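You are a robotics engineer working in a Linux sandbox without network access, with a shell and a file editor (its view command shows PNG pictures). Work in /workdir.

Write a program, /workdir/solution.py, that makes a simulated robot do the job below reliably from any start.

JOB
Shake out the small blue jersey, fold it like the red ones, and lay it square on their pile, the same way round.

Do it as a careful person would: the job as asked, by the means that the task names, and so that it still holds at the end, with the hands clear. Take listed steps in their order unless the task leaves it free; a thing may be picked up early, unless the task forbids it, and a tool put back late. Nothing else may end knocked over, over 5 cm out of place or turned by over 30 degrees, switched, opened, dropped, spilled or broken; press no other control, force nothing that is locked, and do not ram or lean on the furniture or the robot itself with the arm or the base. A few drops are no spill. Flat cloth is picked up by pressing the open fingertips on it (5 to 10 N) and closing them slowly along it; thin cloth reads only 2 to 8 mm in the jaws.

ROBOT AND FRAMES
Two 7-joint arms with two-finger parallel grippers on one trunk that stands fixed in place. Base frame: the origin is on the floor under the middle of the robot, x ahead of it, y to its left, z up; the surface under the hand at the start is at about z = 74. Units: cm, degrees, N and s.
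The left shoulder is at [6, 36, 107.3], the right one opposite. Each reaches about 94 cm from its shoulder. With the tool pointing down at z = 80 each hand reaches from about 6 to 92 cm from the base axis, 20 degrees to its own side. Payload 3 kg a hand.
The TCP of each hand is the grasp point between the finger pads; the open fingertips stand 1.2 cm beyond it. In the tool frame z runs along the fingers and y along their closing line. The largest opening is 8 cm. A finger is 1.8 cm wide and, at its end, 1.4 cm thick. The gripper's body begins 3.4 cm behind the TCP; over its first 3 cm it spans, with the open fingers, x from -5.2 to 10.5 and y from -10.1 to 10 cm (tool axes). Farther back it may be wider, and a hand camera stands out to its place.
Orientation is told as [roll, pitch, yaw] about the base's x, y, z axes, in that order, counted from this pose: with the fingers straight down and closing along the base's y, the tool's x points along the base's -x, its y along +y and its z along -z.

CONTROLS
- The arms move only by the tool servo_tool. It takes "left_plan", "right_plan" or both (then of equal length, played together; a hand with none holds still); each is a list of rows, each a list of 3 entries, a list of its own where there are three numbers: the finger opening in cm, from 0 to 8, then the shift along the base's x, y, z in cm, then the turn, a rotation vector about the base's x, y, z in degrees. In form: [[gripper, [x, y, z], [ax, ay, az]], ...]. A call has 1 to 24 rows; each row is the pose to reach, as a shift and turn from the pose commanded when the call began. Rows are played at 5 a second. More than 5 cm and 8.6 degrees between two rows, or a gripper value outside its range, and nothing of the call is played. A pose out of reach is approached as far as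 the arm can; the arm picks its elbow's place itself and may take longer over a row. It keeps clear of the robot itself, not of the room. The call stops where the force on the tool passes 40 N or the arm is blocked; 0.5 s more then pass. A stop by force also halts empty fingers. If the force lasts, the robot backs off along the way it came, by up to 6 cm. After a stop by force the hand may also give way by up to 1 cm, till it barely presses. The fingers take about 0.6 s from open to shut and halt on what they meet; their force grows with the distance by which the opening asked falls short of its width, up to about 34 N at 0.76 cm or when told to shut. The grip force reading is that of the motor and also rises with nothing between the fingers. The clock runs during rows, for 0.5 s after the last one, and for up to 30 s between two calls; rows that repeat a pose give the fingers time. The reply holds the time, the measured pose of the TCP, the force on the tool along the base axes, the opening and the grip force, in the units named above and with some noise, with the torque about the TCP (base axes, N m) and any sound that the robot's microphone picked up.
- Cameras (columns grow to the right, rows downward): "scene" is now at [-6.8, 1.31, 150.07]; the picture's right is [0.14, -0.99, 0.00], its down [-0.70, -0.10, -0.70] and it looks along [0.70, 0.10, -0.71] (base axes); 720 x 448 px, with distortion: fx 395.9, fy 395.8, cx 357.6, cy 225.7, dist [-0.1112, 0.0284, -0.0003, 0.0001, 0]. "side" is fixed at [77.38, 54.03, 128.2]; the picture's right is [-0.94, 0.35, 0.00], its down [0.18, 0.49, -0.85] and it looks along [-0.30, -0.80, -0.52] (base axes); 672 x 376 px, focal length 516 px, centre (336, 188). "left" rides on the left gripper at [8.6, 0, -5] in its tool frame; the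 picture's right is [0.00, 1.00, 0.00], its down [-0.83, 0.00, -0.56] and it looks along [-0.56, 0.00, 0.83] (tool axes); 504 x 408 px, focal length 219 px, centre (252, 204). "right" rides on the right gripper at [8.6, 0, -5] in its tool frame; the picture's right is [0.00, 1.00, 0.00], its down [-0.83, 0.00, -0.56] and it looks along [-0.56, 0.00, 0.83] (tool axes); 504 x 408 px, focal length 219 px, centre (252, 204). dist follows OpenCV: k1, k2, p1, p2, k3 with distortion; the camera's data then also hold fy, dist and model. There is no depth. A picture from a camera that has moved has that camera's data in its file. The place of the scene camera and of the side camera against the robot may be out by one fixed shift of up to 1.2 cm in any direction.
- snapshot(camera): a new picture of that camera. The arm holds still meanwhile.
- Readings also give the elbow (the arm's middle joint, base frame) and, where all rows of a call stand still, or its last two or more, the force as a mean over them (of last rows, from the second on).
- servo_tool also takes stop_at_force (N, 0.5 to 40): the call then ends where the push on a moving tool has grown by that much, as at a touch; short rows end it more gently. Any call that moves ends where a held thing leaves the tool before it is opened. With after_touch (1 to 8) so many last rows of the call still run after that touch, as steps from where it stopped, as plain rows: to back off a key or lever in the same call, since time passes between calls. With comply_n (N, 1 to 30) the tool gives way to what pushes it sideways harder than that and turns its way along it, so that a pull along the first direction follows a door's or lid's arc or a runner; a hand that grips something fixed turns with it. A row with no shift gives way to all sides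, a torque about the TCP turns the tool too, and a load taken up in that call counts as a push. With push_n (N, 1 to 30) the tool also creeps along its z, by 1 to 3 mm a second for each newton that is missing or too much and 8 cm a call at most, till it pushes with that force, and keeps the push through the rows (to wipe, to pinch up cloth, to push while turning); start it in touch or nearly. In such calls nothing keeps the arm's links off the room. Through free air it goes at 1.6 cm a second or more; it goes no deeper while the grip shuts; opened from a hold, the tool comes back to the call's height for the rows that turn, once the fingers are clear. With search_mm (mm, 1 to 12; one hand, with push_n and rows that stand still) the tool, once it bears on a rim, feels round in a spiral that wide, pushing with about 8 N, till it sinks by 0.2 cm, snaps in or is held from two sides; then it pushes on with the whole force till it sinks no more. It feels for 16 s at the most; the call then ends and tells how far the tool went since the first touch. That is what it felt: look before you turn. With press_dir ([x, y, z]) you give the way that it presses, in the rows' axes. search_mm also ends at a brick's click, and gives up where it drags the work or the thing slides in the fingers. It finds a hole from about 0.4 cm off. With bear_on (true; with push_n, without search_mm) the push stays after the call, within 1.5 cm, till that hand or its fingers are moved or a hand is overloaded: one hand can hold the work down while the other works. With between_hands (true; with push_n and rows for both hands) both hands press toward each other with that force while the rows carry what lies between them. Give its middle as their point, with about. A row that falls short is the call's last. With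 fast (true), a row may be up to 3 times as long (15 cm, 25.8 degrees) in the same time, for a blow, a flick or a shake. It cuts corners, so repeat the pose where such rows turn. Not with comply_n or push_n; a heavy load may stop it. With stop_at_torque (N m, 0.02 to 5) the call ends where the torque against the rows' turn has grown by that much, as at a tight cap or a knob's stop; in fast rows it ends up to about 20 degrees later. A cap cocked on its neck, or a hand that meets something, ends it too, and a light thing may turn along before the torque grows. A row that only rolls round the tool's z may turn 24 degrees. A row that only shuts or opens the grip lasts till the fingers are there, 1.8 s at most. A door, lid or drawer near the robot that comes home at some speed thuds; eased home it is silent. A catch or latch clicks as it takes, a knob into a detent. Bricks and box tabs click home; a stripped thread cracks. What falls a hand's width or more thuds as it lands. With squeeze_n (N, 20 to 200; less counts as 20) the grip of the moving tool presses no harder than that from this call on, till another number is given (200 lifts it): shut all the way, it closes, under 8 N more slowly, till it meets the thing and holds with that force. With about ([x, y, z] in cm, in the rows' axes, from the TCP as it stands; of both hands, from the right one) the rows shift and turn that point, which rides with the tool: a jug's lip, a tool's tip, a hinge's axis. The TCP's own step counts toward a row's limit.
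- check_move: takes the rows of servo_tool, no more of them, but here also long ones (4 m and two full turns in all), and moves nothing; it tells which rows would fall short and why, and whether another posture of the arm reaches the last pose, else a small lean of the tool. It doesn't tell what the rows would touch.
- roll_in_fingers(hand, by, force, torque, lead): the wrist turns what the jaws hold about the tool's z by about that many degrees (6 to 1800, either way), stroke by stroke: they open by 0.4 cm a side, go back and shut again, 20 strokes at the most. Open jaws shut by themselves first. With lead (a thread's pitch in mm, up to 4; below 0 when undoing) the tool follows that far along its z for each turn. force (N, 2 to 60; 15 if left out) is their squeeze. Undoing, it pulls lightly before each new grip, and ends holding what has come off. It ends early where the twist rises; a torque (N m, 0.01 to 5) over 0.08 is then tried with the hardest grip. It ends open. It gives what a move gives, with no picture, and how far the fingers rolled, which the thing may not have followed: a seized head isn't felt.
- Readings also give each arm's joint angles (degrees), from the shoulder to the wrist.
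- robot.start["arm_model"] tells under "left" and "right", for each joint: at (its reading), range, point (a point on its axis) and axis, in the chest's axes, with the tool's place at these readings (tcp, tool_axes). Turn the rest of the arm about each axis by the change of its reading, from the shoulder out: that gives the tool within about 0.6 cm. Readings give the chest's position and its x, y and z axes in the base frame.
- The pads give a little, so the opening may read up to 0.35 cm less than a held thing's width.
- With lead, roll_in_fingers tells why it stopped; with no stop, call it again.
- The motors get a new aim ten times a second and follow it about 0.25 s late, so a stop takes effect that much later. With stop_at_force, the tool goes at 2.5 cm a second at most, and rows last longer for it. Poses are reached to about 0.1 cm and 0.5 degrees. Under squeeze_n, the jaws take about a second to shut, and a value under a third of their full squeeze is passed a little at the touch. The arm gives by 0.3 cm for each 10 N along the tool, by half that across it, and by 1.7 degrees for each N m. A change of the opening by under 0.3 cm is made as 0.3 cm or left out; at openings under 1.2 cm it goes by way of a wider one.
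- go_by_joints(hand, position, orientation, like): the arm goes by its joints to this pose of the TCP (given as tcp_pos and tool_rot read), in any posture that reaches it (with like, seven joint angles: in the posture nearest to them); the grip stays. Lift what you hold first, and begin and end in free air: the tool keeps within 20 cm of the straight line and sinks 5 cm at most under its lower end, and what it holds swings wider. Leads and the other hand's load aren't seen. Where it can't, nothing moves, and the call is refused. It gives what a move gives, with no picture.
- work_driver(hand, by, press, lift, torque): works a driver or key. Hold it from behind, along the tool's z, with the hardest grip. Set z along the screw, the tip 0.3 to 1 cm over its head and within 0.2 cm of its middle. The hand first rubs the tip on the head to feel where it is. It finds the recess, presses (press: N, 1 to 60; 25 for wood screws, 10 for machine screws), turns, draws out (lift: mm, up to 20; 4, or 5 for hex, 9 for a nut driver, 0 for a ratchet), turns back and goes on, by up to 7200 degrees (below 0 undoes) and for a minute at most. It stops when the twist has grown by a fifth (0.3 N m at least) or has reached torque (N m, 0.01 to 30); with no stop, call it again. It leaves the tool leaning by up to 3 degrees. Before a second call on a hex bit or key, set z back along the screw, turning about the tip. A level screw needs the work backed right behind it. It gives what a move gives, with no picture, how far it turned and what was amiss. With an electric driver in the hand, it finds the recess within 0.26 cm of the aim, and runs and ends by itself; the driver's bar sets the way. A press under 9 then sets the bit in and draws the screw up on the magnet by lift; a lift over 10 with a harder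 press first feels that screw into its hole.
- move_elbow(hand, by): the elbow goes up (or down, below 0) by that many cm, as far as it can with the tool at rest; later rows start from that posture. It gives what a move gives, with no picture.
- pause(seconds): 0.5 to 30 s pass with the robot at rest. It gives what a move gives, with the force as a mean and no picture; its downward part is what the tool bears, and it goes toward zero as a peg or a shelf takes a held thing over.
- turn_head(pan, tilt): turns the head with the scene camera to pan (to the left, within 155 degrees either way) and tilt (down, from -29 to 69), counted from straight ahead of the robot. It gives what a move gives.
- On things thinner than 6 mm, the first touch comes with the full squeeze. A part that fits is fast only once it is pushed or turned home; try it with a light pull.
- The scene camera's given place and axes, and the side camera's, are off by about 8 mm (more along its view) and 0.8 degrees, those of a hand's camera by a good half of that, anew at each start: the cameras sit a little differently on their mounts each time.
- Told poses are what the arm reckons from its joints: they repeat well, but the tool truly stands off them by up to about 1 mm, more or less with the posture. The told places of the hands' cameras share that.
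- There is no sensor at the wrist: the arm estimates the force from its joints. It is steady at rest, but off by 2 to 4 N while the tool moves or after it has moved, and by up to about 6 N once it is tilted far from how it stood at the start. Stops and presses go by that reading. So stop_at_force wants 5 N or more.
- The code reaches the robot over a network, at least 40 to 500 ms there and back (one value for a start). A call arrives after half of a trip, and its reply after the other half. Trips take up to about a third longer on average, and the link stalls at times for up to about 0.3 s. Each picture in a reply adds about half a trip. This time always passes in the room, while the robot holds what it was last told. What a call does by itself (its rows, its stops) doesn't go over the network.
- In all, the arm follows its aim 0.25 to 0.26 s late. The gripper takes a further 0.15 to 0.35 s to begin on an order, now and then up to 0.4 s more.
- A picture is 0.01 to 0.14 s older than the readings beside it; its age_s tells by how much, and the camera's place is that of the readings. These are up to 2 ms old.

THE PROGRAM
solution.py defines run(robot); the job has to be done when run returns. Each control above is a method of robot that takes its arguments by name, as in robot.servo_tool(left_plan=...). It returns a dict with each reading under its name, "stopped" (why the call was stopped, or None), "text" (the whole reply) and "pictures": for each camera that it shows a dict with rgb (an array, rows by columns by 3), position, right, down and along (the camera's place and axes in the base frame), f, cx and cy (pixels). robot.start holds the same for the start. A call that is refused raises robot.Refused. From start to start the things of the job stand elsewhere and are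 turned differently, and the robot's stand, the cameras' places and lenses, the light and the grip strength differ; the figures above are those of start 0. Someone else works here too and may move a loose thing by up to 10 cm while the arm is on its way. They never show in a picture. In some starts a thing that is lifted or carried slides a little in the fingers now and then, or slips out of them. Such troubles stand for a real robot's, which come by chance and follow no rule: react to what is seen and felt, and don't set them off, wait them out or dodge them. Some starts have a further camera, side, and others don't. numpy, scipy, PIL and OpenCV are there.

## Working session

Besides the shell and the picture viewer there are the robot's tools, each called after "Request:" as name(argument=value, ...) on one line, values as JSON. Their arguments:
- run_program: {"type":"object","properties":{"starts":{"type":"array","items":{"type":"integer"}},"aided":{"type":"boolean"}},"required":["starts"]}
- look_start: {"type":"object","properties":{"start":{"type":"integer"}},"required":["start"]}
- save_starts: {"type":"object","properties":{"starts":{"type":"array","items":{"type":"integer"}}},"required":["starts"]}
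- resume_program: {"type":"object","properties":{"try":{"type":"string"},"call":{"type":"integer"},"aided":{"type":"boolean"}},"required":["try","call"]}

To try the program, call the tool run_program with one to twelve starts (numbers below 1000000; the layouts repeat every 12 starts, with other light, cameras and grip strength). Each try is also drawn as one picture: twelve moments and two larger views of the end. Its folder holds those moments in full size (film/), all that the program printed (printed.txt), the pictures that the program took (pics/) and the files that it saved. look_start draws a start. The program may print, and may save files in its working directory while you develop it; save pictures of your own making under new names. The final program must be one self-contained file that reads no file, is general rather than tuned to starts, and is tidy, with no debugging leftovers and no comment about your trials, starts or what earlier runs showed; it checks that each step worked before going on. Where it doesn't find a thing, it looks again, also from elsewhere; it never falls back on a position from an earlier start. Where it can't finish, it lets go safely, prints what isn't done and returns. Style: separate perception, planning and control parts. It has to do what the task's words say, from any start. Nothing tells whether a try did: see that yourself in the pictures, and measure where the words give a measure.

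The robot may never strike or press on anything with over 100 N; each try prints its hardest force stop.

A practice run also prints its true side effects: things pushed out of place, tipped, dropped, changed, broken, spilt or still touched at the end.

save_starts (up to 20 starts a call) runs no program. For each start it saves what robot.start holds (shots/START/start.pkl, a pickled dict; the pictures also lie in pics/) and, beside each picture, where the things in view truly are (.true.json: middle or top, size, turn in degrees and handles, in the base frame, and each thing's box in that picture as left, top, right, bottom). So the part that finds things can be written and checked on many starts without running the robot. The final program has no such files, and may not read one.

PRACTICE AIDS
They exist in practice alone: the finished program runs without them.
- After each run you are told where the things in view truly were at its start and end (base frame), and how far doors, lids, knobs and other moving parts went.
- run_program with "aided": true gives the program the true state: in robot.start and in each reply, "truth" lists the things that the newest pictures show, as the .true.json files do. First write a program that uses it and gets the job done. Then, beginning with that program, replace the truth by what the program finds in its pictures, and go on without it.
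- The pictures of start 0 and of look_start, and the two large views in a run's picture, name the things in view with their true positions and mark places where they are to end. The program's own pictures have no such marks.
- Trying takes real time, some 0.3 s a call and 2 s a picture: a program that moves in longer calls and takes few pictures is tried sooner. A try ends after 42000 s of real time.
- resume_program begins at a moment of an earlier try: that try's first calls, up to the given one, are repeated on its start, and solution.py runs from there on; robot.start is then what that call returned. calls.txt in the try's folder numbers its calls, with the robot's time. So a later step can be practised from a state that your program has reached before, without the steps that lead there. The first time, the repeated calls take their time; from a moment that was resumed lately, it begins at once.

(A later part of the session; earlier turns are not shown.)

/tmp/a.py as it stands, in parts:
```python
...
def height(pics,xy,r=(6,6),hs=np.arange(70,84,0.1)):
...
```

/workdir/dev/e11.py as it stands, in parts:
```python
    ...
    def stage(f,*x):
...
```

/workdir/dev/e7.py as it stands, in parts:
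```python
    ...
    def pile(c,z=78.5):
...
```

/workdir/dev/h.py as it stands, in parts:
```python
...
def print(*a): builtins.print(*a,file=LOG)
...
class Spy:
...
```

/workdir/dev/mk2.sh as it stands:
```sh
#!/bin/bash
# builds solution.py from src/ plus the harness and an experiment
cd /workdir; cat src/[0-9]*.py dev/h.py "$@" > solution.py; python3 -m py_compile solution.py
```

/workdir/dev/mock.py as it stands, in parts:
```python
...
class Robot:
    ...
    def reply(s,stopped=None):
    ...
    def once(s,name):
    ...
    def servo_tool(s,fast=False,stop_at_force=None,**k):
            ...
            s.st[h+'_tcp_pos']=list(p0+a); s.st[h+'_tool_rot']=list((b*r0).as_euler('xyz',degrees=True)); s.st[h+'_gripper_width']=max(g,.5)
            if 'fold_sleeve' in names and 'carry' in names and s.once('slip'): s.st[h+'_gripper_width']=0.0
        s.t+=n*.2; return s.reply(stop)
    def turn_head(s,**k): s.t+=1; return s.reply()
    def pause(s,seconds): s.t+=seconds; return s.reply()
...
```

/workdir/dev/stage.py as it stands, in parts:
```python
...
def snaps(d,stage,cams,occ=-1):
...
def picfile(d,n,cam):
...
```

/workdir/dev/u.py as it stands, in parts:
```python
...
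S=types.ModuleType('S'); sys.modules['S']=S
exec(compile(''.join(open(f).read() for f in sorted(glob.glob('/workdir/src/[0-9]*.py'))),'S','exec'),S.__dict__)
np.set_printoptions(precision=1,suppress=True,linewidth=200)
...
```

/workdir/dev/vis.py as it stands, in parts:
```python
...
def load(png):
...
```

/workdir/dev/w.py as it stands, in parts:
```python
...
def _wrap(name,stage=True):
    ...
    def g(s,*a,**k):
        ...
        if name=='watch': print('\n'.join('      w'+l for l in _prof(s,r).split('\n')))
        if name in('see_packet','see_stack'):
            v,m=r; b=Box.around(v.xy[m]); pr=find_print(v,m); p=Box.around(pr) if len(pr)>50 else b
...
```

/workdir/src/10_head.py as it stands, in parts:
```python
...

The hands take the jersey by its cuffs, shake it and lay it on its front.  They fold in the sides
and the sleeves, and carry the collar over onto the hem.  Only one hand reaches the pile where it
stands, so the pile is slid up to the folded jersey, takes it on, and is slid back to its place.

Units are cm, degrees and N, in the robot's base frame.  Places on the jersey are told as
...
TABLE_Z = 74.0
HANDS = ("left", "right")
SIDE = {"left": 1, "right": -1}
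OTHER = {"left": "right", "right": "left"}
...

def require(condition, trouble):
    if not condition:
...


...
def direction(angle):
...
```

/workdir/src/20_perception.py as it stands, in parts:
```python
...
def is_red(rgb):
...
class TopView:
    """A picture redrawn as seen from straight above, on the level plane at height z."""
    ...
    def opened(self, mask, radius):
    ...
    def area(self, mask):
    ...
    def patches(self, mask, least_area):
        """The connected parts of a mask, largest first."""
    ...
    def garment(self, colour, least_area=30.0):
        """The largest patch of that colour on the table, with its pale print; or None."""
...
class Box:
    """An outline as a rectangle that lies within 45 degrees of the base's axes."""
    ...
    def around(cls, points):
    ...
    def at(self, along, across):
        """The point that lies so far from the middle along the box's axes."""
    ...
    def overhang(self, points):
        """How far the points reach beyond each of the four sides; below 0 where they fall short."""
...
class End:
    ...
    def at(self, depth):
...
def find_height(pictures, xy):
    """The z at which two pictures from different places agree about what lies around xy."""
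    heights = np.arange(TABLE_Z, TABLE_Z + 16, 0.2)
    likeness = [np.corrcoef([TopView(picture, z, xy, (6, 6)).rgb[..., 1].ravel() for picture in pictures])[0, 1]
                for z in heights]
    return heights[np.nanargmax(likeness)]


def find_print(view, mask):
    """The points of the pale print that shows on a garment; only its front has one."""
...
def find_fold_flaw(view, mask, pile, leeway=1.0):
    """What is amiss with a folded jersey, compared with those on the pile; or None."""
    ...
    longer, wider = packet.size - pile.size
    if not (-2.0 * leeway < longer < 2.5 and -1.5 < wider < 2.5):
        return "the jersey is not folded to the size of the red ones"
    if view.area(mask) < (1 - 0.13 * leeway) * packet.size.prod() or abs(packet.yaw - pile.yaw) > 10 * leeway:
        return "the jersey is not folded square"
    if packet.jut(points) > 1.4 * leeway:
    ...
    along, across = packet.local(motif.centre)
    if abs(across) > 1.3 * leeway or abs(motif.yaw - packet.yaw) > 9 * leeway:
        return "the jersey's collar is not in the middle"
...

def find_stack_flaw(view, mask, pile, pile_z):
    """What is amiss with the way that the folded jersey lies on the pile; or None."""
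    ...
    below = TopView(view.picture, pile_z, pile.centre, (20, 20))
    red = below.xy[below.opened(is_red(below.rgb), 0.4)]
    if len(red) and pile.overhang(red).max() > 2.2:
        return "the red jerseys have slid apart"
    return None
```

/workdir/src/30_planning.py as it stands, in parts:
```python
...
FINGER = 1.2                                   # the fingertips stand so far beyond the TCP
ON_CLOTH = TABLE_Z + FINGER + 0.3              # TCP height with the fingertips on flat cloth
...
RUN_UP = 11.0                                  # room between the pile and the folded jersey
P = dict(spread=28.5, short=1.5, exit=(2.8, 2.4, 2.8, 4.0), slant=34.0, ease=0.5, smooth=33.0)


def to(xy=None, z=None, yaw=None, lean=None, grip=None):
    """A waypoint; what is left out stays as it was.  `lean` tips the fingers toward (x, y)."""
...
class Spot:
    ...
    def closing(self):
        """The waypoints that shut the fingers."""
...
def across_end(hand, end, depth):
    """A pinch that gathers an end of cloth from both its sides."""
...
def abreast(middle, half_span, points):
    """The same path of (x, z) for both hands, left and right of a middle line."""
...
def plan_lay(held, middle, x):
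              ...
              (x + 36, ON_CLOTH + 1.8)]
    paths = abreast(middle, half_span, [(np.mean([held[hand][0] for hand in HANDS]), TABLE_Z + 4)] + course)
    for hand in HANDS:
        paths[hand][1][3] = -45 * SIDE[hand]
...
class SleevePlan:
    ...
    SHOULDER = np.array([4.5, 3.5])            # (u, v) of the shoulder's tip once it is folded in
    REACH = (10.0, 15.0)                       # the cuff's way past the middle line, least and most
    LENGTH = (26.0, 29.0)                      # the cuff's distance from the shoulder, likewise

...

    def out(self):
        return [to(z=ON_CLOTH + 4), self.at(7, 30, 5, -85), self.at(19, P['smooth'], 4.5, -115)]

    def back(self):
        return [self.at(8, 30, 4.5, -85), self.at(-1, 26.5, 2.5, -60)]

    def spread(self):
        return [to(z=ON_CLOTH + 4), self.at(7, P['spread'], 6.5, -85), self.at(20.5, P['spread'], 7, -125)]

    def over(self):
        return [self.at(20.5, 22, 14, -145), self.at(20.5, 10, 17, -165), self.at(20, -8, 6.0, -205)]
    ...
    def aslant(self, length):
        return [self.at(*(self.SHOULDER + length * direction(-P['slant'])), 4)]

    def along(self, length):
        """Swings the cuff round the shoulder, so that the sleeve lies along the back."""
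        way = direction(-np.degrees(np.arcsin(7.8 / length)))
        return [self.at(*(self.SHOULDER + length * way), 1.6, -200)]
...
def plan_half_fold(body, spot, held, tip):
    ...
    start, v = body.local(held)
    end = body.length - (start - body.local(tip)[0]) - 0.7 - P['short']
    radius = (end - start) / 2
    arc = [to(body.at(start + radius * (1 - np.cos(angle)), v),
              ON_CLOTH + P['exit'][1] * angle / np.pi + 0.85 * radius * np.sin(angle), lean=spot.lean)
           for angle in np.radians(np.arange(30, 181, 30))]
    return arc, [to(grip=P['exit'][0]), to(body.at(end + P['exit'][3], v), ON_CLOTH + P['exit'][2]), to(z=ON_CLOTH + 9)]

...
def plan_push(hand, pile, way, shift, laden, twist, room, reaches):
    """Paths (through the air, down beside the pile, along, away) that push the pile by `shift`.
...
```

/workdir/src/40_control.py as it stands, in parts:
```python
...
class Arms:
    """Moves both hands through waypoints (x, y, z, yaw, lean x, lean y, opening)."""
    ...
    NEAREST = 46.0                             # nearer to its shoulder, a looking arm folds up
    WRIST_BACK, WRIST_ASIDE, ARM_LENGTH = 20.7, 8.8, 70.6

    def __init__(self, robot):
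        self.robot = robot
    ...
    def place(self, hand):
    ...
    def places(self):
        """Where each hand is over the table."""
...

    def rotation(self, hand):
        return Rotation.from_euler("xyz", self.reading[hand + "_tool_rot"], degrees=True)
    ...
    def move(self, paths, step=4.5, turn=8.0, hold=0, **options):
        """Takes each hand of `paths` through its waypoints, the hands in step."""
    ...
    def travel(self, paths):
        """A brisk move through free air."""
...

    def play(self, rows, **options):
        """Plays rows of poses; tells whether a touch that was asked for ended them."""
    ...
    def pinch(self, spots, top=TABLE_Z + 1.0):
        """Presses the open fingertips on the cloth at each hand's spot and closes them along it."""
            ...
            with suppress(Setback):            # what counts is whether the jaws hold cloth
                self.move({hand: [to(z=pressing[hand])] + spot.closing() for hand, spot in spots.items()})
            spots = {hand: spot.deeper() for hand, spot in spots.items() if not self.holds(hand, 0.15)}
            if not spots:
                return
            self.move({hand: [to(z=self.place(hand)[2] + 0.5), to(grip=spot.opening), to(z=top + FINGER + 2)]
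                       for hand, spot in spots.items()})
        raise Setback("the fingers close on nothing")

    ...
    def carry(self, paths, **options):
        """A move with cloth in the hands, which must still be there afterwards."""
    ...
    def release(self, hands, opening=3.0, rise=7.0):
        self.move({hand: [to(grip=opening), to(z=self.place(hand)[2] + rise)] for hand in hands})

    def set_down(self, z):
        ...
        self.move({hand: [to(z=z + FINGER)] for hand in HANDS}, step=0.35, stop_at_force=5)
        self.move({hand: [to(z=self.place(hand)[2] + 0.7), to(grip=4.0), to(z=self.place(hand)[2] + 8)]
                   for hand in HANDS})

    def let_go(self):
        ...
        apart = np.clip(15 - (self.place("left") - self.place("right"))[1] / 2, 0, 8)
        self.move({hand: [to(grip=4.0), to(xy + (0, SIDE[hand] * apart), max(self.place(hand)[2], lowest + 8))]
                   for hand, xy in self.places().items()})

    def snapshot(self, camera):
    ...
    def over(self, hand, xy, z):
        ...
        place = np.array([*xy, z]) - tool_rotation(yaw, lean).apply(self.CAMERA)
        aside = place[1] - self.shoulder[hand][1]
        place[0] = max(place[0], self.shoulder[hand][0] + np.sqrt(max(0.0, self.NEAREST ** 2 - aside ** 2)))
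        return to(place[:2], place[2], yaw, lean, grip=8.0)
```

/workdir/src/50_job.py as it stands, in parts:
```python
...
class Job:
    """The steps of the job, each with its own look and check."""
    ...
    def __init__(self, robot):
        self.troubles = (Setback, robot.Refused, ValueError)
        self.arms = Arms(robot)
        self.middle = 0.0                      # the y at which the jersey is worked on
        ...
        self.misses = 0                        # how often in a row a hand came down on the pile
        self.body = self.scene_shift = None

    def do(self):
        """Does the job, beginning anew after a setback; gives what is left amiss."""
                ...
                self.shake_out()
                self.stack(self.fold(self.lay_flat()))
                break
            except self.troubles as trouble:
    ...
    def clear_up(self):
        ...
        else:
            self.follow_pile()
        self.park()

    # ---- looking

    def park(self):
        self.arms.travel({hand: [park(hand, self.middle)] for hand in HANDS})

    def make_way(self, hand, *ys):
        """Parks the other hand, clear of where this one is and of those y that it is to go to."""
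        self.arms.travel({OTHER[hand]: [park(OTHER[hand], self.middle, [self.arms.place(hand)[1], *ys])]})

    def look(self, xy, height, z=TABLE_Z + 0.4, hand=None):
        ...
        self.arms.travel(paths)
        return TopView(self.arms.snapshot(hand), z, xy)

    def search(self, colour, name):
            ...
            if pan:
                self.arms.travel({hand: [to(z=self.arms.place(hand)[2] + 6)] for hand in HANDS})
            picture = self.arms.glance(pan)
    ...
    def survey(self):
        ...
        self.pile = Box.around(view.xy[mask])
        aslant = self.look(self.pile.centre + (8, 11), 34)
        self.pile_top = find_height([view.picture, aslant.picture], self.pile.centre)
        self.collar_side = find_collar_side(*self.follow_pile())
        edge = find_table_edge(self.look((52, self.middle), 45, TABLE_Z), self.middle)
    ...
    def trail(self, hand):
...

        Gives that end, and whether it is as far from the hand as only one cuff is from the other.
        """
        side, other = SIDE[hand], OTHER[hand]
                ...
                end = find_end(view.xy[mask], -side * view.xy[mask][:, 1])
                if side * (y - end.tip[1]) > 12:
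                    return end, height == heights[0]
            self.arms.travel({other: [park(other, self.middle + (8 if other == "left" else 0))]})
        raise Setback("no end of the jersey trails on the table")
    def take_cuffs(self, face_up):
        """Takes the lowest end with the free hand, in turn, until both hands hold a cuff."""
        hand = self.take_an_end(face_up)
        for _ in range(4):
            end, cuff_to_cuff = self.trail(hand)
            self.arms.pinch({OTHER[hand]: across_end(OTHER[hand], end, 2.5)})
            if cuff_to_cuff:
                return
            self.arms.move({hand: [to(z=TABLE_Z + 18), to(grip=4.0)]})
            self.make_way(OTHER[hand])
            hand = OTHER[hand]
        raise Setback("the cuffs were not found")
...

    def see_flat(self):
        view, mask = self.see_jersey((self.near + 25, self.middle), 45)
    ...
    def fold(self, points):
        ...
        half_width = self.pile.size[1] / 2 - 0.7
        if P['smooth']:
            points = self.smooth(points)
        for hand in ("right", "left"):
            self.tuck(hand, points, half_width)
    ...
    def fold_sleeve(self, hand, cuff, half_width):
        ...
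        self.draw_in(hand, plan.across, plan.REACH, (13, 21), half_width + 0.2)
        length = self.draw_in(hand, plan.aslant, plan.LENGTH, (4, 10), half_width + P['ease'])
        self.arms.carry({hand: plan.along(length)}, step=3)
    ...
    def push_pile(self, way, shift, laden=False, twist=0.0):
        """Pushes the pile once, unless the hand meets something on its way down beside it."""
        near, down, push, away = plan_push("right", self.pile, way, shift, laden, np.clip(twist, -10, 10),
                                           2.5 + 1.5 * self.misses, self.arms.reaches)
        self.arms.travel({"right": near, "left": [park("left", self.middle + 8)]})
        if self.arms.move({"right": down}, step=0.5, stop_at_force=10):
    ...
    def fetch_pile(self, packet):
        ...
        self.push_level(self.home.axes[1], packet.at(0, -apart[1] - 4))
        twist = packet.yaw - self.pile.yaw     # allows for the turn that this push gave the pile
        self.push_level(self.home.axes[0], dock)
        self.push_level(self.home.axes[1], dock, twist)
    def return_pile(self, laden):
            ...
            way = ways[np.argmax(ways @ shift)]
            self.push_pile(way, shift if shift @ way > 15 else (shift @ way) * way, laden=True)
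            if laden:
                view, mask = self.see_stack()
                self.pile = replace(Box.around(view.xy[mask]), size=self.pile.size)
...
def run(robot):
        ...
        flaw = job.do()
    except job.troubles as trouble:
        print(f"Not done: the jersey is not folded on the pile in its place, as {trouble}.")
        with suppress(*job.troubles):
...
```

View /workdir/runs/025_start48/film.png

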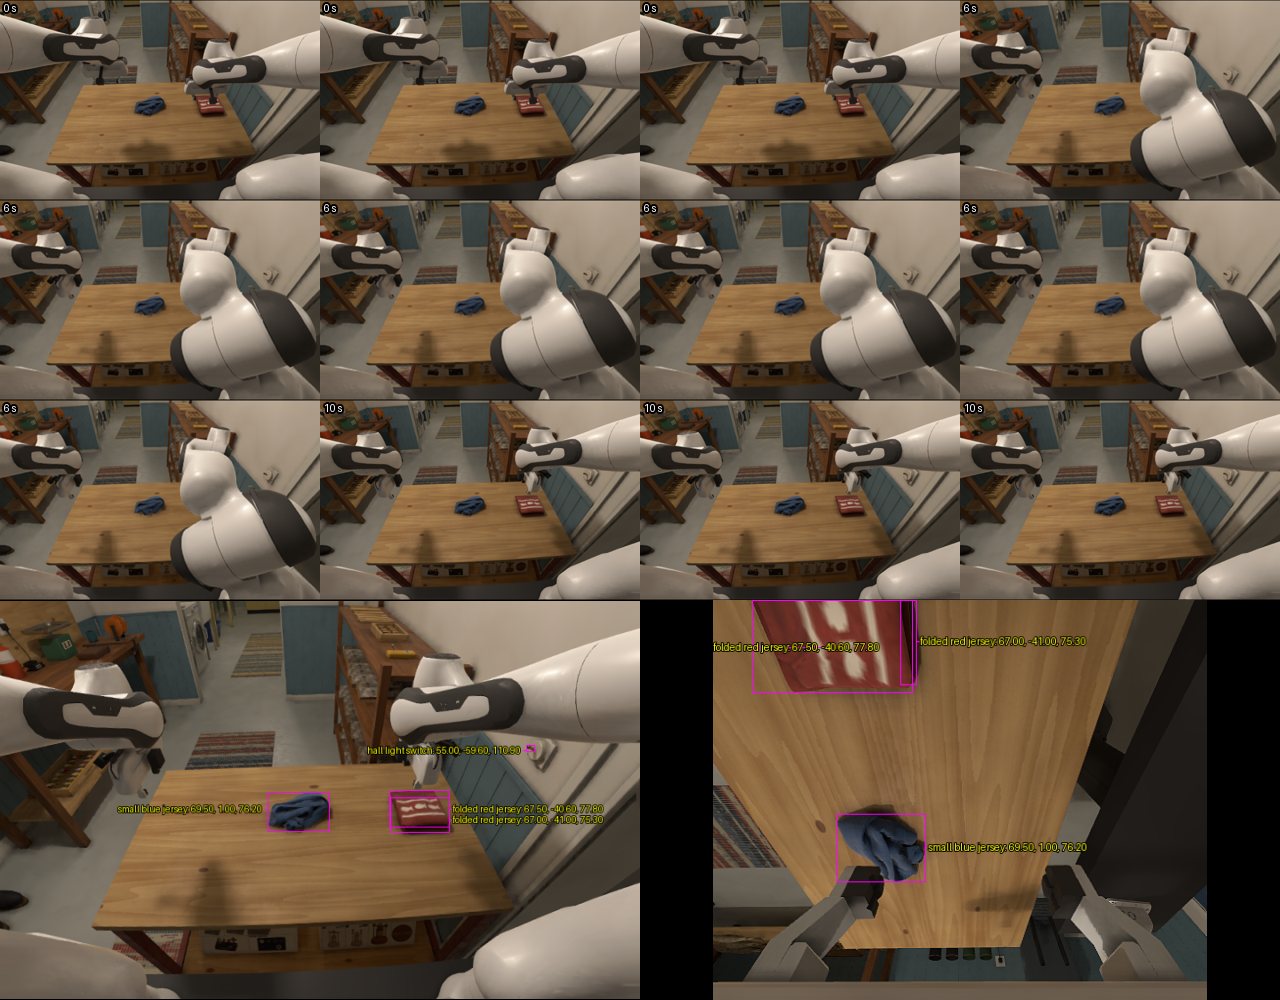

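```bash
cd /workdir; awk '/STAGE fetch_pile/{f=1} f' keep/023/54/log.txt | cut -c1-420 | head -24
```

```text
STAGE fetch_pile Box(centre=array([72.9,  7.4]), size=array([16.2, 16.6]), yaw=-2.1211090087890625) 
  #133 t=207.6 r=5354 n=6 L [ 52.1  44.  106.1] [ -0.   0. -90.] F[-0.3  0.  -1. ] w2.82 g0.1 J[ -42.  -15.   31.  134.    9.   59. -107.] E[  8.  32. 140.] R [ 61.6 -35.6 100.3] [ -0.  20. 180.] F[0.6 2.8 0.3] w8.01 g0.0 J[  -2.   -1.    3.  137.    0.   24. -180.] E[ 14. -36. 139.] 
  #134 snap right
       blue jersey {'centre': [71.1, 7.3, 75.9], 'corners': [[80.7, 0.4, 74.7], [80.7, 14.1, 74.2], [65.2, 16.4, 75.8], [64.6, -1.3, 75.2]], 'top_z': 79.5, 'own_corners': [[78.1, 1.9, 75.2], [77.2, 12.9, 75.1], [69.7, 0.9, 76.2], [74.1, 8.6, 75.4]], 'lies_open': 0.2, 'neck': [75.9, 7.0, 77.7]}
        red jersey {'centre': [71.6, -40.5, 77.8], 'yaw': -110.0, 'tilt': 0, 'foot_top_z': [76.6, 79.1]}
        red jersey {'centre': [67.1, -36.0, 75.3], 'yaw': -91.0, 'tilt': 0, 'foot_top_z': [73.9, 76.7]}
  -> see_pile ['<view>', '<(400, 500)>']
  pile Box(centre=array([ 69.5, -38. ]), size=array([23.8, 20.6]), yaw=-18.434951782226562)
  #135 t=211.7 r=5367 n=16 L [ 52.   51.9 106. ] [  0.   0. -90.] F[-1.9  1.1 -1.6] w2.82 g0.0 J[ -45.  -11.   25.  132.    5.   58. -113.] E[  9.  34. 140.] R [ 69.4 -49.3  89.9] [  0.   0. -90.] F[ 1.6 -0.5 -1. ] w8.01 g0.0 J[ 13.  32. -28. 104.  19.  48.  66.] E[ 29. -34. 130.] 
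  #136 t=215.0 r=5376 n=24 R [ 69.5 -53.5  86.6] [  0.  -1. -90.] F[0.7 3.6 1.9] w8.01 g0.2 J[  9.  37. -27. 102.  21.  46.  62.] E[ 31. -36. 128.] stopped in row 13 (right hand): the force on the tool changed by as much as was asked; the commanded pose now lies on the row's line, as far along as 
  #137 t=216.2 r=5381 n=3 R [ 69.5 -46.3  93.8] [ -0.   1. -90.] F[-0.4 -0.1  0.9] w8.01 g0.1 J[ 16.  28. -28. 104.  17.  53.  70.] E[ 27. -34. 132.] 
  #138 t=219.8 r=5391 n=15 L [ 52.  44. 106.] [  0.   0. -90.] F[ 0.7  2.1 -1. ] w2.82 g0.1 J[ -40.  -15.   28.  135.    8.   58. -106.] E[  8.  32. 140.] R [ 63.1 -38.  100.3] [   0.   20. -180.] F[ 0.9 -0.8 -0.2] w8.01 g0.0 J[  -7.    2.    5.  134.    1.   24. -183.] E[ 15. -36. 139.] 
  #139 snap right
       blue jersey {'centre': [71.1, 7.3, 75.9], 'corners': [[80.7, 0.4, 74.7], [80.7, 14.1, 74.2], [65.2, 16.4, 75.8], [64.6, -1.3, 75.2]], 'top_z': 79.5, 'own_corners': [[78.1, 1.9, 75.2], [77.2, 12.9, 75.1], [69.7, 0.9, 76.2], [74.1, 8.6, 75.4]], 'lies_open': 0.2, 'neck': [75.9, 7.0, 77.7]}
        red jersey {'centre': [71.6, -40.5, 77.8], 'yaw': -110.0, 'tilt': 0, 'foot_top_z': [76.6, 79.1]}
        red jersey {'centre': [67.1, -36.0, 75.3], 'yaw': -91.0, 'tilt': 0, 'foot_top_z': [73.9, 76.7]}
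  -> see_pile ['<view>', '<(400, 500)>']
  pile Box(centre=array([ 69.6, -38.1]), size=array([23.8, 20.3]), yaw=-19.290061950683594)
  #140 t=224.1 r=5404 n=16 L [ 52.   52.  105.9] [ -0.   0. -90.] F[-0.9  1.3 -1.2] w2.82 g0.0 J[ -43.  -10.   23.  131.    4.   59. -113.] E[ 10.  35. 140.] R [ 69.7 -49.3  89.8] [  0.   0. -90.] F[1.7 0.7 0.8] w8.01 g0.1 J[ 12.  32. -26. 104.  18.  48.  67.] E[ 29. -35. 130.] 
  #141 t=227.1 r=5412 n=24 R [ 69.6 -53.4  87.5] [  0.   0. -90.] F[ 1.8  0.7 -0.2] w8.01 g0.0 J[  8.  36. -26. 102.  20.  47.  63.] E[ 31. -36. 129.] stopped in row 12 (right hand): the force on the tool passed its limit at 40 N (the readings are from after the stop); the commanded pose is now the m
  #142 t=228.5 r=5417 n=3 R [ 69.5 -46.3  93.8] [  0.   0. -90.] F[ 1.6 -0.5 -0.9] w8.01 g0.1 J[ 15.  27. -27. 105.  16.  52.  71.] E[ 27. -34. 132.] 
  #143 t=232.1 r=5427 n=15 L [ 52.   44.  105.9] [ -0.   0. -90.] F[-0.9  1.2 -0.3] w2.82 g0.1 J[ -38.  -14.   27.  135.    7.   59. -106.] E[  8.  33. 140.] R [ 63.2 -38.1 100.3] [  -0.   20. -180.] F[ 0.  -0.2  0. ] w8.01 g0.0 J[  -8.    2.    6.  134.    2.   24. -184.] E[ 15. -36. 139.] 
  #144 snap right
       blue jersey {'centre': [71.1, 7.3, 75.9], 'corners': [[80.7, 0.4, 74.7], [80.7, 14.1, 74.2], [65.2, 16.4, 75.8], [64.6, -1.3, 75.2]], 'top_z': 79.5, 'own_corners': [[78.1, 1.9, 75.2], [77.2, 12.9, 75.1], [69.7, 0.9, 76.2], [74.1, 8.6, 75.4]], 'lies_open': 0.2, 'neck': [75.9, 7.0, 77.7]}
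```

```bash
cd /workdir; cat > /tmp/c.py <<'E'
import re,glob,numpy as np
for run in ('019','021','023'):
  for d in sorted(glob.glob(f'/workdir/keep/{run}/*')):
    try: T=open(d+'/log.txt').read()
    except: continue
    out=[]; lastL=lastR=None; n=0
    for l in T.split('\n'):
        for m in re.finditer(r' ([LR]) \[([^\]]*)\][^w]*w([0-9.]+)',l):
            p=np.array(m[2].split(),float)
            if float(m[3])<1.8 and p[2]>95: held=(m[1],p)
        if l.startswith('STAGE take_cuffs'): out.append('|')
        m=re.match(r'  -> trail \[End\(tip=array\(\[(.*?)\]\).*(True|False)',l)
        if m:
            tip=np.array(eval(m[1])); out.append(f"{held[0]}{held[1][2]-74:.0f}:{abs(held[1][1]-tip[1]):.1f}")
        if l.startswith('Setback'): out.append('<'+l[9:45]+'>')
    print(d[-6:],*out)
E
python3 /tmp/c.py
```

```text
019/24 | R54:13.4 <injected.> | L27:24.8 R54:26.1
019/25 | R54:14.3
019/26 | R54:14.2
019/27 | L54:17.8 <the jersey lies on its back.> | R54:26.3
019/28 | R40:23.5 L54:24.0
019/29 | R54:20.2
019/30 | R54:12.6
019/31 | <stopped in row 22 (right hand): the > | R54:26.5
019/32 | R54:15.5 <stopped in row 2 (left hand): the he> | L54:36.6 <stopped in row 2 (left hand): the fo> | L54:35.2
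019/33 | R54:12.6
019/34 | R54:15.8 <stopped in row 2 (right hand): the f> | <stopped in row 2 (right hand): the f> | R54:28.1 <stopped in row 2 (left hand): the fo>
019/35 | R54:22.3 <injected.> | R27:15.5 L27:12.6 <the right hand fell short of [ 52. ->
021/36 | R54:19.7
021/37 | R54:17.6
021/38 | R54:15.6
021/39 | R54:13.4
021/40 | R54:15.5
021/41 | R54:15.8 <the pile does not go where it is pus>
021/42 | R54:13.2
021/43 | R54:13.6
021/44 | R54:16.3
021/45 | R40:16.1 L40:25.6 R54:29.9 <the hem does not lie straight.> |
021/46 | R54:14.5
021/47 | R54:15.1
023/48 | R54:12.0
023/49 | R54:17.6
023/50 | R54:13.8
023/51 | R54:14.4
023/52 | R54:12.5
023/53 | R54:19.2
023/54 | R54:16.0 <the pile does not go where it is pus>
023/55 | R54:12.6
023/56 | R40:19.5 L54:12.8 <the hem does not lie straight.> | R54:32.6
023/57 | R54:17.8
023/58 | R27:24.3 L54:36.1
023/59 | R54:16.7
```

```bash
cd /workdir; cat > /tmp/ed.py <<'E'
import re
def sub(f,*pairs):
    p='/workdir/src/'+f; s=open(p).read()
    for a,b in pairs:
        assert s.count(a)==1,(f,a,s.count(a)); s=s.replace(a,b)
    open(p,'w').write(s)
sub('10_head.py',
('''The hands take the jersey by its cuffs, shake it and lay it on its front.  They fold in the sides
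and the sleeves, and carry the collar over onto the hem.  Only one hand reaches the pile where it
stands, so the pile is slid up to the folded jersey, takes it on, and is slid back to its place.
''','''The hands take the jersey by its cuffs, shake it, lay it on its front and draw it smooth.  They fold
in the sides and the sleeves, and carry the collar over onto the hem.  Only one hand reaches the pile
where it stands, so the pile is slid up to the folded jersey, takes it on, and is slid back.
'''),
('''def require(''','''class Impasse(Exception):
    """Something is amiss that a new attempt would not mend."""


def require('''))
sub('20_perception.py',
('''    heights = np.arange(TABLE_Z, TABLE_Z + 16, 0.2)
    likeness = [np.corrcoef([TopView(picture, z, xy, (6, 6)).rgb[..., 1].ravel() for picture in pictures])[0, 1]
                for z in heights]
    return heights[np.nanargmax(likeness)]
''','''    def likeness(z):
        greens = [TopView(picture, z, xy, (6, 6)).rgb[..., 1].ravel() for picture in pictures]
        return np.nan_to_num(np.corrcoef(greens)[0, 1])

    return max(np.arange(TABLE_Z - 2, TABLE_Z + 12, 0.1), key=likeness)
'''),
('''    if not (-2.0 * leeway < longer < 2.5 and -1.5 < wider < 2.5):
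''','''    if not (-2.0 * leeway < longer < 2.5 and -1.5 * leeway < wider < 2.5):
'''),
('''    if view.area(mask) < (1 - 0.13 * leeway) * packet.size.prod() or abs(packet.yaw - pile.yaw) > 10 * leeway:
''','''    unfilled = 1 - view.area(mask) / packet.size.prod()
    if unfilled > 0.13 * leeway or abs(packet.yaw - pile.yaw) > 10 * leeway:
'''),
('abs(across) > 1.3 * leeway or abs(motif.yaw - packet.yaw) > 9 * leeway','abs(across) > 1.6 * leeway or abs(motif.yaw - packet.yaw) > 11 * leeway'),
('''    red = below.xy[below.opened(is_red(below.rgb), 0.4)]
    if len(red) and pile.overhang(red).max() > 2.2:
''','''    reds = below.patches(below.opened(is_red(below.rgb), 0.4), 8.0)
    if any(pile.overhang(below.xy[red]).max() > 2.2 for red in reds):
'''))
sub('30_planning.py',
('''P = dict(spread=28.5, short=1.5, exit=(2.8, 2.4, 2.8, 4.0), slant=34.0, ease=0.5, smooth=33.0)
''',''),
('REACH = (10.0, 15.0) ','REACH = (9.0, 15.0)  '),
('LENGTH = (26.0, 29.0)','LENGTH = (24.5, 29.0)'),
('''    def out(self):
        return [to(z=ON_CLOTH + 4), self.at(7, 30, 5, -85), self.at(19, P['smooth'], 4.5, -115)]

    def back(self):
        return [self.at(8, 30, 4.5, -85), self.at(-1, 26.5, 2.5, -60)]

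    def spread(self):
        return [to(z=ON_CLOTH + 4), self.at(7, P['spread'], 6.5, -85), self.at(20.5, P['spread'], 7, -125)]
''','''    def out(self):
        """Draws the sleeve taut, high enough to clear the pile."""
        return [to(z=ON_CLOTH + 4), self.at(7, 30, 6, -85), self.at(19, 33.6, 7.5, -115)]

    def back(self):
        return [self.at(8, 30, 5.5, -85), self.at(-1, 26.5, 2.5, -60)]

    def spread(self):
        return [to(z=ON_CLOTH + 4), self.at(7, 28.5, 6.5, -85), self.at(20.5, 28.5, 7, -125)]
'''),
("direction(-P['slant'])","direction(-34.0)"),
('''so that the sleeve lies along the back."""
''','''so that the sleeve lies along the back, short of the hem."""
        length = min(length, 27.0)
'''),
(" - 0.7 - P['short']"," - 2.2"),
("P['exit'][1] * angle","2.4 * angle"),
("[to(grip=P['exit'][0]), to(body.at(end + P['exit'][3], v), ON_CLOTH + P['exit'][2]), to(z=ON_CLOTH + 9)]","[to(grip=2.8), to(body.at(end + 4.0, v), ON_CLOTH + 2.8), to(z=ON_CLOTH + 9)]"))
sub('40_control.py',
('''    WRIST_BACK, WRIST_ASIDE, ARM_LENGTH = 20.7, 8.8, 70.6
''','''    WRIST_BACK, WRIST_ASIDE, ARM_LENGTH = 20.7, 8.8, 70.6
    ELBOW_UP = {"left": [-10, -14, 6, 135, 2, 58, -96], "right": [10, -14, -6, 135, -2, 58, -82]}
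'''),
('''    def play(self''','''    def untwist(self, hand):
        """Brings a parked arm's elbow back up, out of the head's view and away from the walls."""
        if abs(self.reading[hand + "_joint angles"][2]) > 25:
            with suppress(self.robot.Refused):
                self.reading = self.robot.go_by_joints(
                    hand=hand, position=self.place(hand).tolist(),
                    orientation=list(self.reading[hand + "_tool_rot"]), like=self.ELBOW_UP[hand])

    def play(self'''))
sub('50_job.py',
('''        self.body = self.scene_shift = None
''','''        self.body = self.scene_shift = None
        self.camera_error = dict.fromkeys(HANDS, 0.0)      # how much too high each is told to be
'''),
('''        self.arms.travel({hand: [park(hand, self.middle)] for hand in HANDS})
''','''        self.arms.travel({hand: [park(hand, self.middle)] for hand in HANDS})
        for hand in HANDS:
            self.arms.untwist(hand)
'''),
('''        return TopView(self.arms.snapshot(hand), z, xy)
''','''        picture = self.arms.snapshot(hand)
        position = np.subtract(picture["position"], (0, 0, self.camera_error[hand]))
        return TopView({**picture, "position": position}, z, xy)
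'''),
('''        aslant = self.look(self.pile.centre + (8, 11), 34)
        self.pile_top = find_height([view.picture, aslant.picture], self.pile.centre)
''','''        pictures = [view.picture, self.look(self.pile.centre + (8, 11), 34).picture]
        error = np.clip(find_height(pictures, self.pile.centre + (2, 19)) - TABLE_Z, -1.5, 1.5)
        self.camera_error["right"] = error
        self.pile_top = find_height(pictures, self.pile.centre) - error
'''),
('''        Gives that end, and whether it is as far from the hand as only one cuff is from the other.
''','''        Gives that end, and how far it trails behind the hand at the greatest height, else 0.
'''),
('''                if side * (y - end.tip[1]) > 12:
                    return end, height == heights[0]
''','''                behind = side * (y - end.tip[1])
                if behind > 10:
                    return end, behind if height == heights[0] else 0.0
'''),
('''        """Takes the lowest end with the free hand, in turn, until both hands hold a cuff."""
        hand = self.take_an_end(face_up)
        for _ in range(4):
            end, cuff_to_cuff = self.trail(hand)
            self.arms.pinch({OTHER[hand]: across_end(OTHER[hand], end, 2.5)})
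            if cuff_to_cuff:
''','''        """Takes the lowest end with the free hand, in turn, until both hands hold a cuff.

        Only from one cuff to the other is the jersey long enough to trail from the greatest height.
        """
        hand = self.take_an_end(face_up)
        for least in (10, 20, 20, 20):         # it trails less while it is still crumpled
            end, behind = self.trail(hand)
            self.arms.pinch({OTHER[hand]: across_end(OTHER[hand], end, 2.5)})
            if behind > least:
'''),
('''        if P['smooth']:
            points = self.smooth(points)
''',''),
('''                self.stack(self.fold(self.lay_flat()))
''','''                points = self.smooth(self.lay_flat())
                self.stack(self.fold(points))
'''),
("half_width + P['ease']","half_width + 0.5"),
('''        self.follow_pile()
        apart =''','''        self.follow_pile()
        if np.any(self.pile.size > self.home.size + 2.5):
            raise Impasse("the red jerseys have slid apart")
        apart ='''),
('''(shift @ way) * way, laden=True)
''','''(shift @ way) * way, laden=True)
            self.park()
'''),
('''    except job.troubles as trouble:
        print(f"Not done''','''    except (Impasse, *job.troubles) as trouble:
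        print(f"Not done'''))
# move smooth() up to the shaking-out part
p='/workdir/src/50_job.py'; s=open(p).read()
m=re.search(r'    def smooth\(self, points\):.*?\n\n(?=    def )',s,re.S); s=s.replace(m[0],''); s=s.replace('    def see_flat(self):',m[0]+'    def see_flat(self):'); open(p,'w').write(s)
E
python3 /tmp/ed.py && grep -n "P\[" src/*.py; awk 'length>104{print FILENAME": "FNR": "length}' src/*.py
```

```text
src/40_control.py:82:                    orientation=list(self.reading[hand + "_tool_rot"]), like=self.ELBOW_UP[hand])
src/30_planning.py: 117: 108
src/30_planning.py: 176: 107
src/40_control.py: 133: 106
src/40_control.py: 137: 109
src/40_control.py: 167: 111
src/40_control.py: 184: 108
src/50_job.py: 73: 106
src/50_job.py: 341: 106
```

```bash
cd /workdir; cat > /tmp/ed2.py <<'E'
exec(open('/tmp/ed.py').read().split("sub('10_head.py'")[0])
sub('30_planning.py',
('''    paths = abreast(middle, half_span, [(np.mean([held[hand][0] for hand in HANDS]), TABLE_Z + 4)] + course)
''','''    paths = abreast(middle, half_span, [((held["left"][0] + held["right"][0]) / 2, TABLE_Z + 4)] + course)
'''.replace('''    paths = abreast(middle, half_span, [((held["left"][0] + held["right"][0]) / 2, TABLE_Z + 4)] + course)
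''','''    start = ((held["left"][0] + held["right"][0]) / 2, TABLE_Z + 4)
    paths = abreast(middle, half_span, [start] + course)
''')),
('''    return arc, [to(grip=2.8), to(body.at(end + 4.0, v), ON_CLOTH + 2.8), to(z=ON_CLOTH + 9)]''','''    return arc, [to(grip=2.8), to(body.at(end + 4.0, v), ON_CLOTH + 2.8), to(z=ON_CLOTH + 9)]'''))
sub('40_control.py',
('''                self.move({hand: [to(z=pressing[hand])] + spot.closing() for hand, spot in spots.items()})
''','''                self.move({hand: [to(z=pressing[hand])] + spots[hand].closing() for hand in spots})
'''),
('''            self.move({hand: [to(z=self.place(hand)[2] + 0.5), to(grip=spot.opening), to(z=top + FINGER + 2)]
                       for hand, spot in spots.items()})
''','''            self.move({hand: [self.raised(hand, 0.5), to(grip=spot.opening), to(z=top + FINGER + 2)]
                       for hand, spot in spots.items()})
'''),
('''        self.move({hand: [to(grip=opening), to(z=self.place(hand)[2] + rise)] for hand in hands})
''','''        self.move({hand: [to(grip=opening), self.raised(hand, rise)] for hand in hands})
'''),
('''        self.move({hand: [to(z=self.place(hand)[2] + 0.7), to(grip=4.0), to(z=self.place(hand)[2] + 8)]
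                   for hand in HANDS})
''','''        self.move({hand: [self.raised(hand, 0.7), to(grip=4.0), self.raised(hand, 8)] for hand in HANDS})
'''),
('''        self.move({hand: [to(grip=4.0), to(xy + (0, SIDE[hand] * apart), max(self.place(hand)[2], lowest + 8))]
                   for hand, xy in self.places().items()})
''','''        heights = {hand: max(self.place(hand)[2], lowest + 8) for hand in HANDS}
        self.move({hand: [to(grip=4.0), to(xy + (0, SIDE[hand] * apart), heights[hand])]
                   for hand, xy in self.places().items()})
'''),
('''        aside = place[1] - self.shoulder[hand][1]
        place[0] = max(place[0], self.shoulder[hand][0] + np.sqrt(max(0.0, self.NEAREST ** 2 - aside ** 2)))
''','''        x, y, _ = self.shoulder[hand]
        place[0] = max(place[0], x + np.sqrt(max(0.0, self.NEAREST ** 2 - (place[1] - y) ** 2)))
'''),
('''    def rotation(self''','''    def raised(self, hand, rise):
        """The waypoint so far above where the hand is."""
        return to(z=self.place(hand)[2] + rise)

    def rotation(self'''))
sub('50_job.py',
('''        self.troubles = (Setback, robot.Refused, ValueError)
''','''        # ValueError and IndexError come of measuring a part of an outline that is not there.
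        self.troubles = (Setback, robot.Refused, ValueError, IndexError)
'''),
('''        self.arms.travel({OTHER[hand]: [park(OTHER[hand], self.middle, [self.arms.place(hand)[1], *ys])]})
''','''        other = OTHER[hand]
        self.arms.travel({other: [park(other, self.middle, [self.arms.place(hand)[1], *ys])]})
'''),
('''[to(z=self.arms.place(hand)[2] + 6)]''','''[self.arms.raised(hand, 6)]'''),
('''        near, down, push, away = plan_push("right", self.pile, way, shift, laden, np.clip(twist, -10, 10),
                                           2.5 + 1.5 * self.misses, self.arms.reaches)
''','''        near, down, push, away = plan_push("right", self.pile, way, shift, laden, twist,
                                           2.5 + 1.5 * self.misses, self.arms.reaches)
'''),
('''        twist = packet.yaw - self.pile.yaw     # allows for the turn that this push gave the pile
''','''        twist = np.clip(packet.yaw - self.pile.yaw, -10, 10)     # undoes the turn from that push
'''))
E
python3 /tmp/ed2.py; sed -n 174,178p src/30_planning.py; awk 'length>104{print FILENAME": "FNR": "length}' src/*.py
python3 - <<'E'
s=open('/workdir/dev/mock.py').read()
s=s.replace("    def turn_head(","    def go_by_joints(s,hand,position,orientation,like): s.t+=4; s.st[hand+'_joint angles']=list(like); return s.reply()\n    def turn_head(")
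s=s.replace("            if 'fold_sleeve' in names and 'carry' in names and s.once('slip')","            if 'push_pile' in names: s.st[h+'_joint angles']=[50,0,-50,130,0,50,-80]\n            if 'fold_sleeve' in names and 'carry' in names and s.once('slip')")
open('/workdir/dev/mock.py','w').write(s)
E
cat src/[0-9]*.py > solution.py; for f in "" faceup stack fold slip; do echo "== $f"; FAULT=$f python3 dev/mock.py 60 61 62 65 66 2>&1 | tail -16 | tr '\n' ' '; echo; done
```

```text
        return [self.at(*(self.SHOULDER + length * direction(-34.0)), 4)]

    def along(self, length):
        """Swings the cuff round the shoulder, so that the sleeve lies along the back, short of the hem."""
        length = min(length, 27.0)
src/30_planning.py: 177: 107
src/40_control.py: 161: 105
== 
Done. 60 t 332 Setback: the jersey's front is not smooth. Setback: the jersey's front is not smooth. Setback: the jersey's front is not smooth. Done. 61 t 845 Done. 62 t 334 Done. 65 t 315 Setback: the jersey's front is not smooth. Setback: the jersey's front is not smooth. Setback: the jersey's front is not smooth. Done. 66 t 867 
== faceup
Setback: the jersey lies on its back. Setback: the jersey's front is not smooth. Setback: the jersey's front is not smooth. Done. 61 t 741 Setback: the jersey lies on its back. Done. 62 t 408 Setback: the jersey lies on its back. Done. 65 t 389 Setback: the jersey lies on its back. Setback: the jersey's front is not smooth. Setback: the jersey's front is not smooth. Done. 66 t 758 
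== stack
Setback: the jersey's front is not smooth. Setback: the jersey's front is not smooth. Setback: the jersey's front is not smooth. Done. 61 t 845 Setback: the jersey does not lie square on the pile. Done. 62 t 693 Setback: the jersey does not lie square on the pile. Done. 65 t 655 Setback: the jersey's front is not smooth. Setback: the jersey's front is not smooth. Setback: the jersey's front is not smooth. Done. 66 t 867 
== fold
Setback: the jersey is not folded to the size of the red ones. Setback: the jersey's front is not smooth. Setback: the jersey's front is not smooth. Done. 61 t 845 Setback: the jersey is not folded to the size of the red ones. Done. 62 t 534 Setback: the jersey is not folded to the size of the red ones. Done. 65 t 494 Setback: the jersey is not folded to the size of the red ones. Setback: the jersey's front is not smooth. Setback: the jersey's front is not smooth. Done. 66 t 867 
== slip
Setback: the left hand holds no cloth. Setback: the jersey's front is not smooth. Setback: the jersey's front is not smooth. Done. 61 t 796 Setback: the left hand holds no cloth. Done. 62 t 464 Setback: the left hand holds no cloth. Done. 65 t 444 Setback: the left hand holds no cloth. Setback: the jersey's front is not smooth. Setback: the jersey's front is not smooth. Done. 66 t 812 
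```

```bash
cd /workdir; sed -i 's|"""Swings the cuff round the shoulder, so that the sleeve lies along the back, short of the hem."""|"""Swings the cuff round the shoulder, till it lies on the back just short of the hem."""|' src/30_planning.py; sed -n 161p src/40_control.py
cat > /tmp/a.py <<'E'
exec(open('/workdir/dev/stage.py').read())
import glob,time
for run in ('021','023'):
  for d in sorted(glob.glob(f'/workdir/keep/{run}/*')):
    s=snaps(d,'survey',('right',),0); ps=[load(picfile(d,*x)) for x in s]
    T=open(d+'/log.txt').read()
    g=re.findall(r'pile Box\(centre=array\(\[(.*?)\]\), size=array\(\[(.*?)\]\), yaw=(.*?)\)',T)[0]
    c=np.array(eval(g[0])); t=time.time()
    e=np.clip(S.find_height(ps[:2],c+(2,19))-74,-1.5,1.5); zt=S.find_height(ps[:2],c)-e; t=time.time()-t
    fix=lambda p:{**p,'position':np.subtract(p['position'],(0,0,e))}
    out=[]
    G=re.findall(r'pile Box\(centre=array\(\[(.*?)\]\), size=array\(\[(.*?)\]\), yaw=(.*?)\)',T)
    pile=S.Box(np.array(eval(G[-1][0])),np.array(eval(G[-1][1])),float(G[-1][2]))
    for st,z,lee in (('see_packet',75.6,1.7),('see_stack',zt+2,1)):
        s=snaps(d,st,('right',),0)
        if not s: continue
        p=fix(load(picfile(d,*s[0]))); v=S.TopView(p,z,np.array(p['position'][:2])); m=v.garment(S.is_blue); b=S.Box.around(v.xy[m])
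        pl=pile if lee==1 else S.Box(c,np.array(eval(g[1])),0)
        out+=[b.size,S.Box.around(S.find_print(v,m)).size[1].round(1),(lee==1 and S.find_stack_flaw(v,m,pl,zt-1.4)) or S.find_fold_flaw(v,m,pl,lee)]
    print(d[-6:],round(e,1),round(zt,1),round(t,2),*out)
E
python3 /tmp/a.py
```

```text
        self.move({hand: [self.raised(hand, 0.7), to(grip=4.0), self.raised(hand, 8)] for hand in HANDS})
021/36 0.8 78.4 0.73 [16.5 18.4] 15.3 None [16.8 18.6] 15.6 None
021/37 -0.0 78.5 0.6 [16.9 18.3] 16.0 None [16.7 18.4] 15.3 None
021/38 -0.5 78.8 0.62 [16.4 19. ] 15.9 None [17.7 18.3] 15.5 the jersey's collar is not in the middle
021/39 -0.3 78.6 0.54 [17.2 18.8] 15.6 None [17.  18.4] 14.9 None
021/40 -0.0 78.5 0.63 [17.3 19.2] 16.6 None [17.1 19. ] 15.9 None
021/41 0.3 78.4 0.84 [15.9 18.4] 14.0 the jersey's front is not smooth
021/42 0.8 78.5 0.66 [16.3 18.1] 15.9 None [16.5 18.5] 15.1 None
021/43 0.6 78.5 0.71 [16.2 18.8] 16.4 None [17.2 18.8] 15.7 None
021/44 0.9 78.4 0.76 [17.4 17.9] 16.3 None [17.4 18.6] 15.8 None
021/45 -0.5 78.8 0.57
021/46 0.4 78.5 0.58 [17.2 18.4] 16.3 None [17.9 18.4] 16.3 the jersey is not folded square
021/47 0.1 78.4 0.62 [16.4 18.4] 17.0 None [16.8 18.1] 16.2 None
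023/48 -0.8 78.6 0.57 [17.  18.4] 16.2 None [17.  17.9] 15.5 None
023/49 -0.1 78.6 0.57 [17.  18.7] 16.2 None [17.1 18.4] 15.4 None
023/50 -0.5 78.4 0.62 [17. 18.] 16.4 None [16.7 18.3] 15.9 None
023/51 0.6 78.3 0.72 [16.9 17.7] 15.7 None [16.9 18.4] 15.8 None
023/52 0.3 78.6 0.89 [17.1 19. ] 15.8 None [16.8 19.4] 15.9 a part of the jersey sticks out
023/53 0.3 78.3 0.8 [16.8 18.1] 16.6 None [16.8 18.6] 15.4 None
023/54 -0.3 78.6 0.83 [16.3 16.8] 16.0 None
023/55 -0.3 78.7 0.77 [17.4 18.8] 16.6 None [17.4 18.9] 15.6 None
023/56 -0.5 78.4 0.6 [16.7 17.2] 15.9 None [17.8 17.2] 15.4 a part of the jersey sticks out
023/57 1.0 78.0 0.51 [16.6 17.2] 15.4 None [16.5 17.7] 15.3 None
023/58 -1.4 78.5 0.48 [16.7 16.8] 15.8 None [17.1 17.8] 15.5 None
023/59 -0.2 78.7 0.48 [16.8 17.6] 15.4 None [16.7 17.3] 15.6 None
```

```bash
cd /workdir; python3 - <<'E'
p='/workdir/src/40_control.py'; s=open(p).read()
s=s.replace('''self.raised(hand, 8)] for hand in HANDS})''','''self.raised(hand, 8)]
                   for hand in HANDS})''')
open(p,'w').write(s)
E
cat > dev/e17.py <<'E'
_run=run
def run(robot):
    import traceback
    robot=Spy(robot); robot.joints=True
    cam='side' if 'side' in robot.start['pictures'] else 'scene'
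    keep={n:getattr(Job,n) for n in('judge','see_flat','take_an_end')}; carry=Arms.carry; st=dict(snap=False)
    def c2(s,paths,**o):
        try: carry(s,paths,**o)
        finally:
            if st['snap']: s.snapshot(cam)
    def judge(s,flaw): print('JUDGE',flaw); keep['judge'](s,flaw)
    def see_flat(s):
        st['snap']=False; r=keep['see_flat'](s); st['snap']=True
        return r
    def take_an_end(s,face_up):
        st['snap']=False; print('camera error',s.camera_error)
        return keep['take_an_end'](s,face_up)
    Arms.carry=c2; Job.judge=judge; Job.see_flat=see_flat; Job.take_an_end=take_an_end
    try: _run(robot)
    except Exception: print(traceback.format_exc())
    finally:
        Arms.carry=carry
        for n,f in keep.items(): setattr(Job,n,f)
E
dev/mk2.sh dev/w.py dev/e17.py; python3 dev/mock.py 60 62; grep -c . /tmp/mock/log.txt; grep -n "Traceback\|Done\|Setback\|go_by" /tmp/mock/log.txt | cut -c1-150; rm -rf keep/src026; cp -r src keep/src026
```

```text
60 t 342
62 t 344
628
301:  #188 go_by_joints {'hand': 'left', 'position': [52.0, 38.88132663786207, 106.0], 'orientation': [np.float64(0.0), np.float64(0.0), np.float64(-9
302:  #189 go_by_joints {'hand': 'right', 'position': [52.0, -27.118673362137933, 106.0], 'orientation': [np.float64(0.0), np.float64(0.0), np.float64
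314:Done.
615:  #188 go_by_joints {'hand': 'left', 'position': [52.0, 36.0, 106.0], 'orientation': [np.float64(0.0), np.float64(0.0), np.float64(-90.0)], 'like'
616:  #189 go_by_joints {'hand': 'right', 'position': [52.0, -30.0, 106.0], 'orientation': [np.float64(0.0), np.float64(0.0), np.float64(90.0)], 'like
628:Done.
numpy/lib/_function_base_impl.py:3065: RuntimeWarning: invalid value encountered in divide
  c /= stddev[:, None]
numpy/lib/_function_base_impl.py:3066: RuntimeWarning: invalid value encountered in divide
  c /= stddev[None, :]
```

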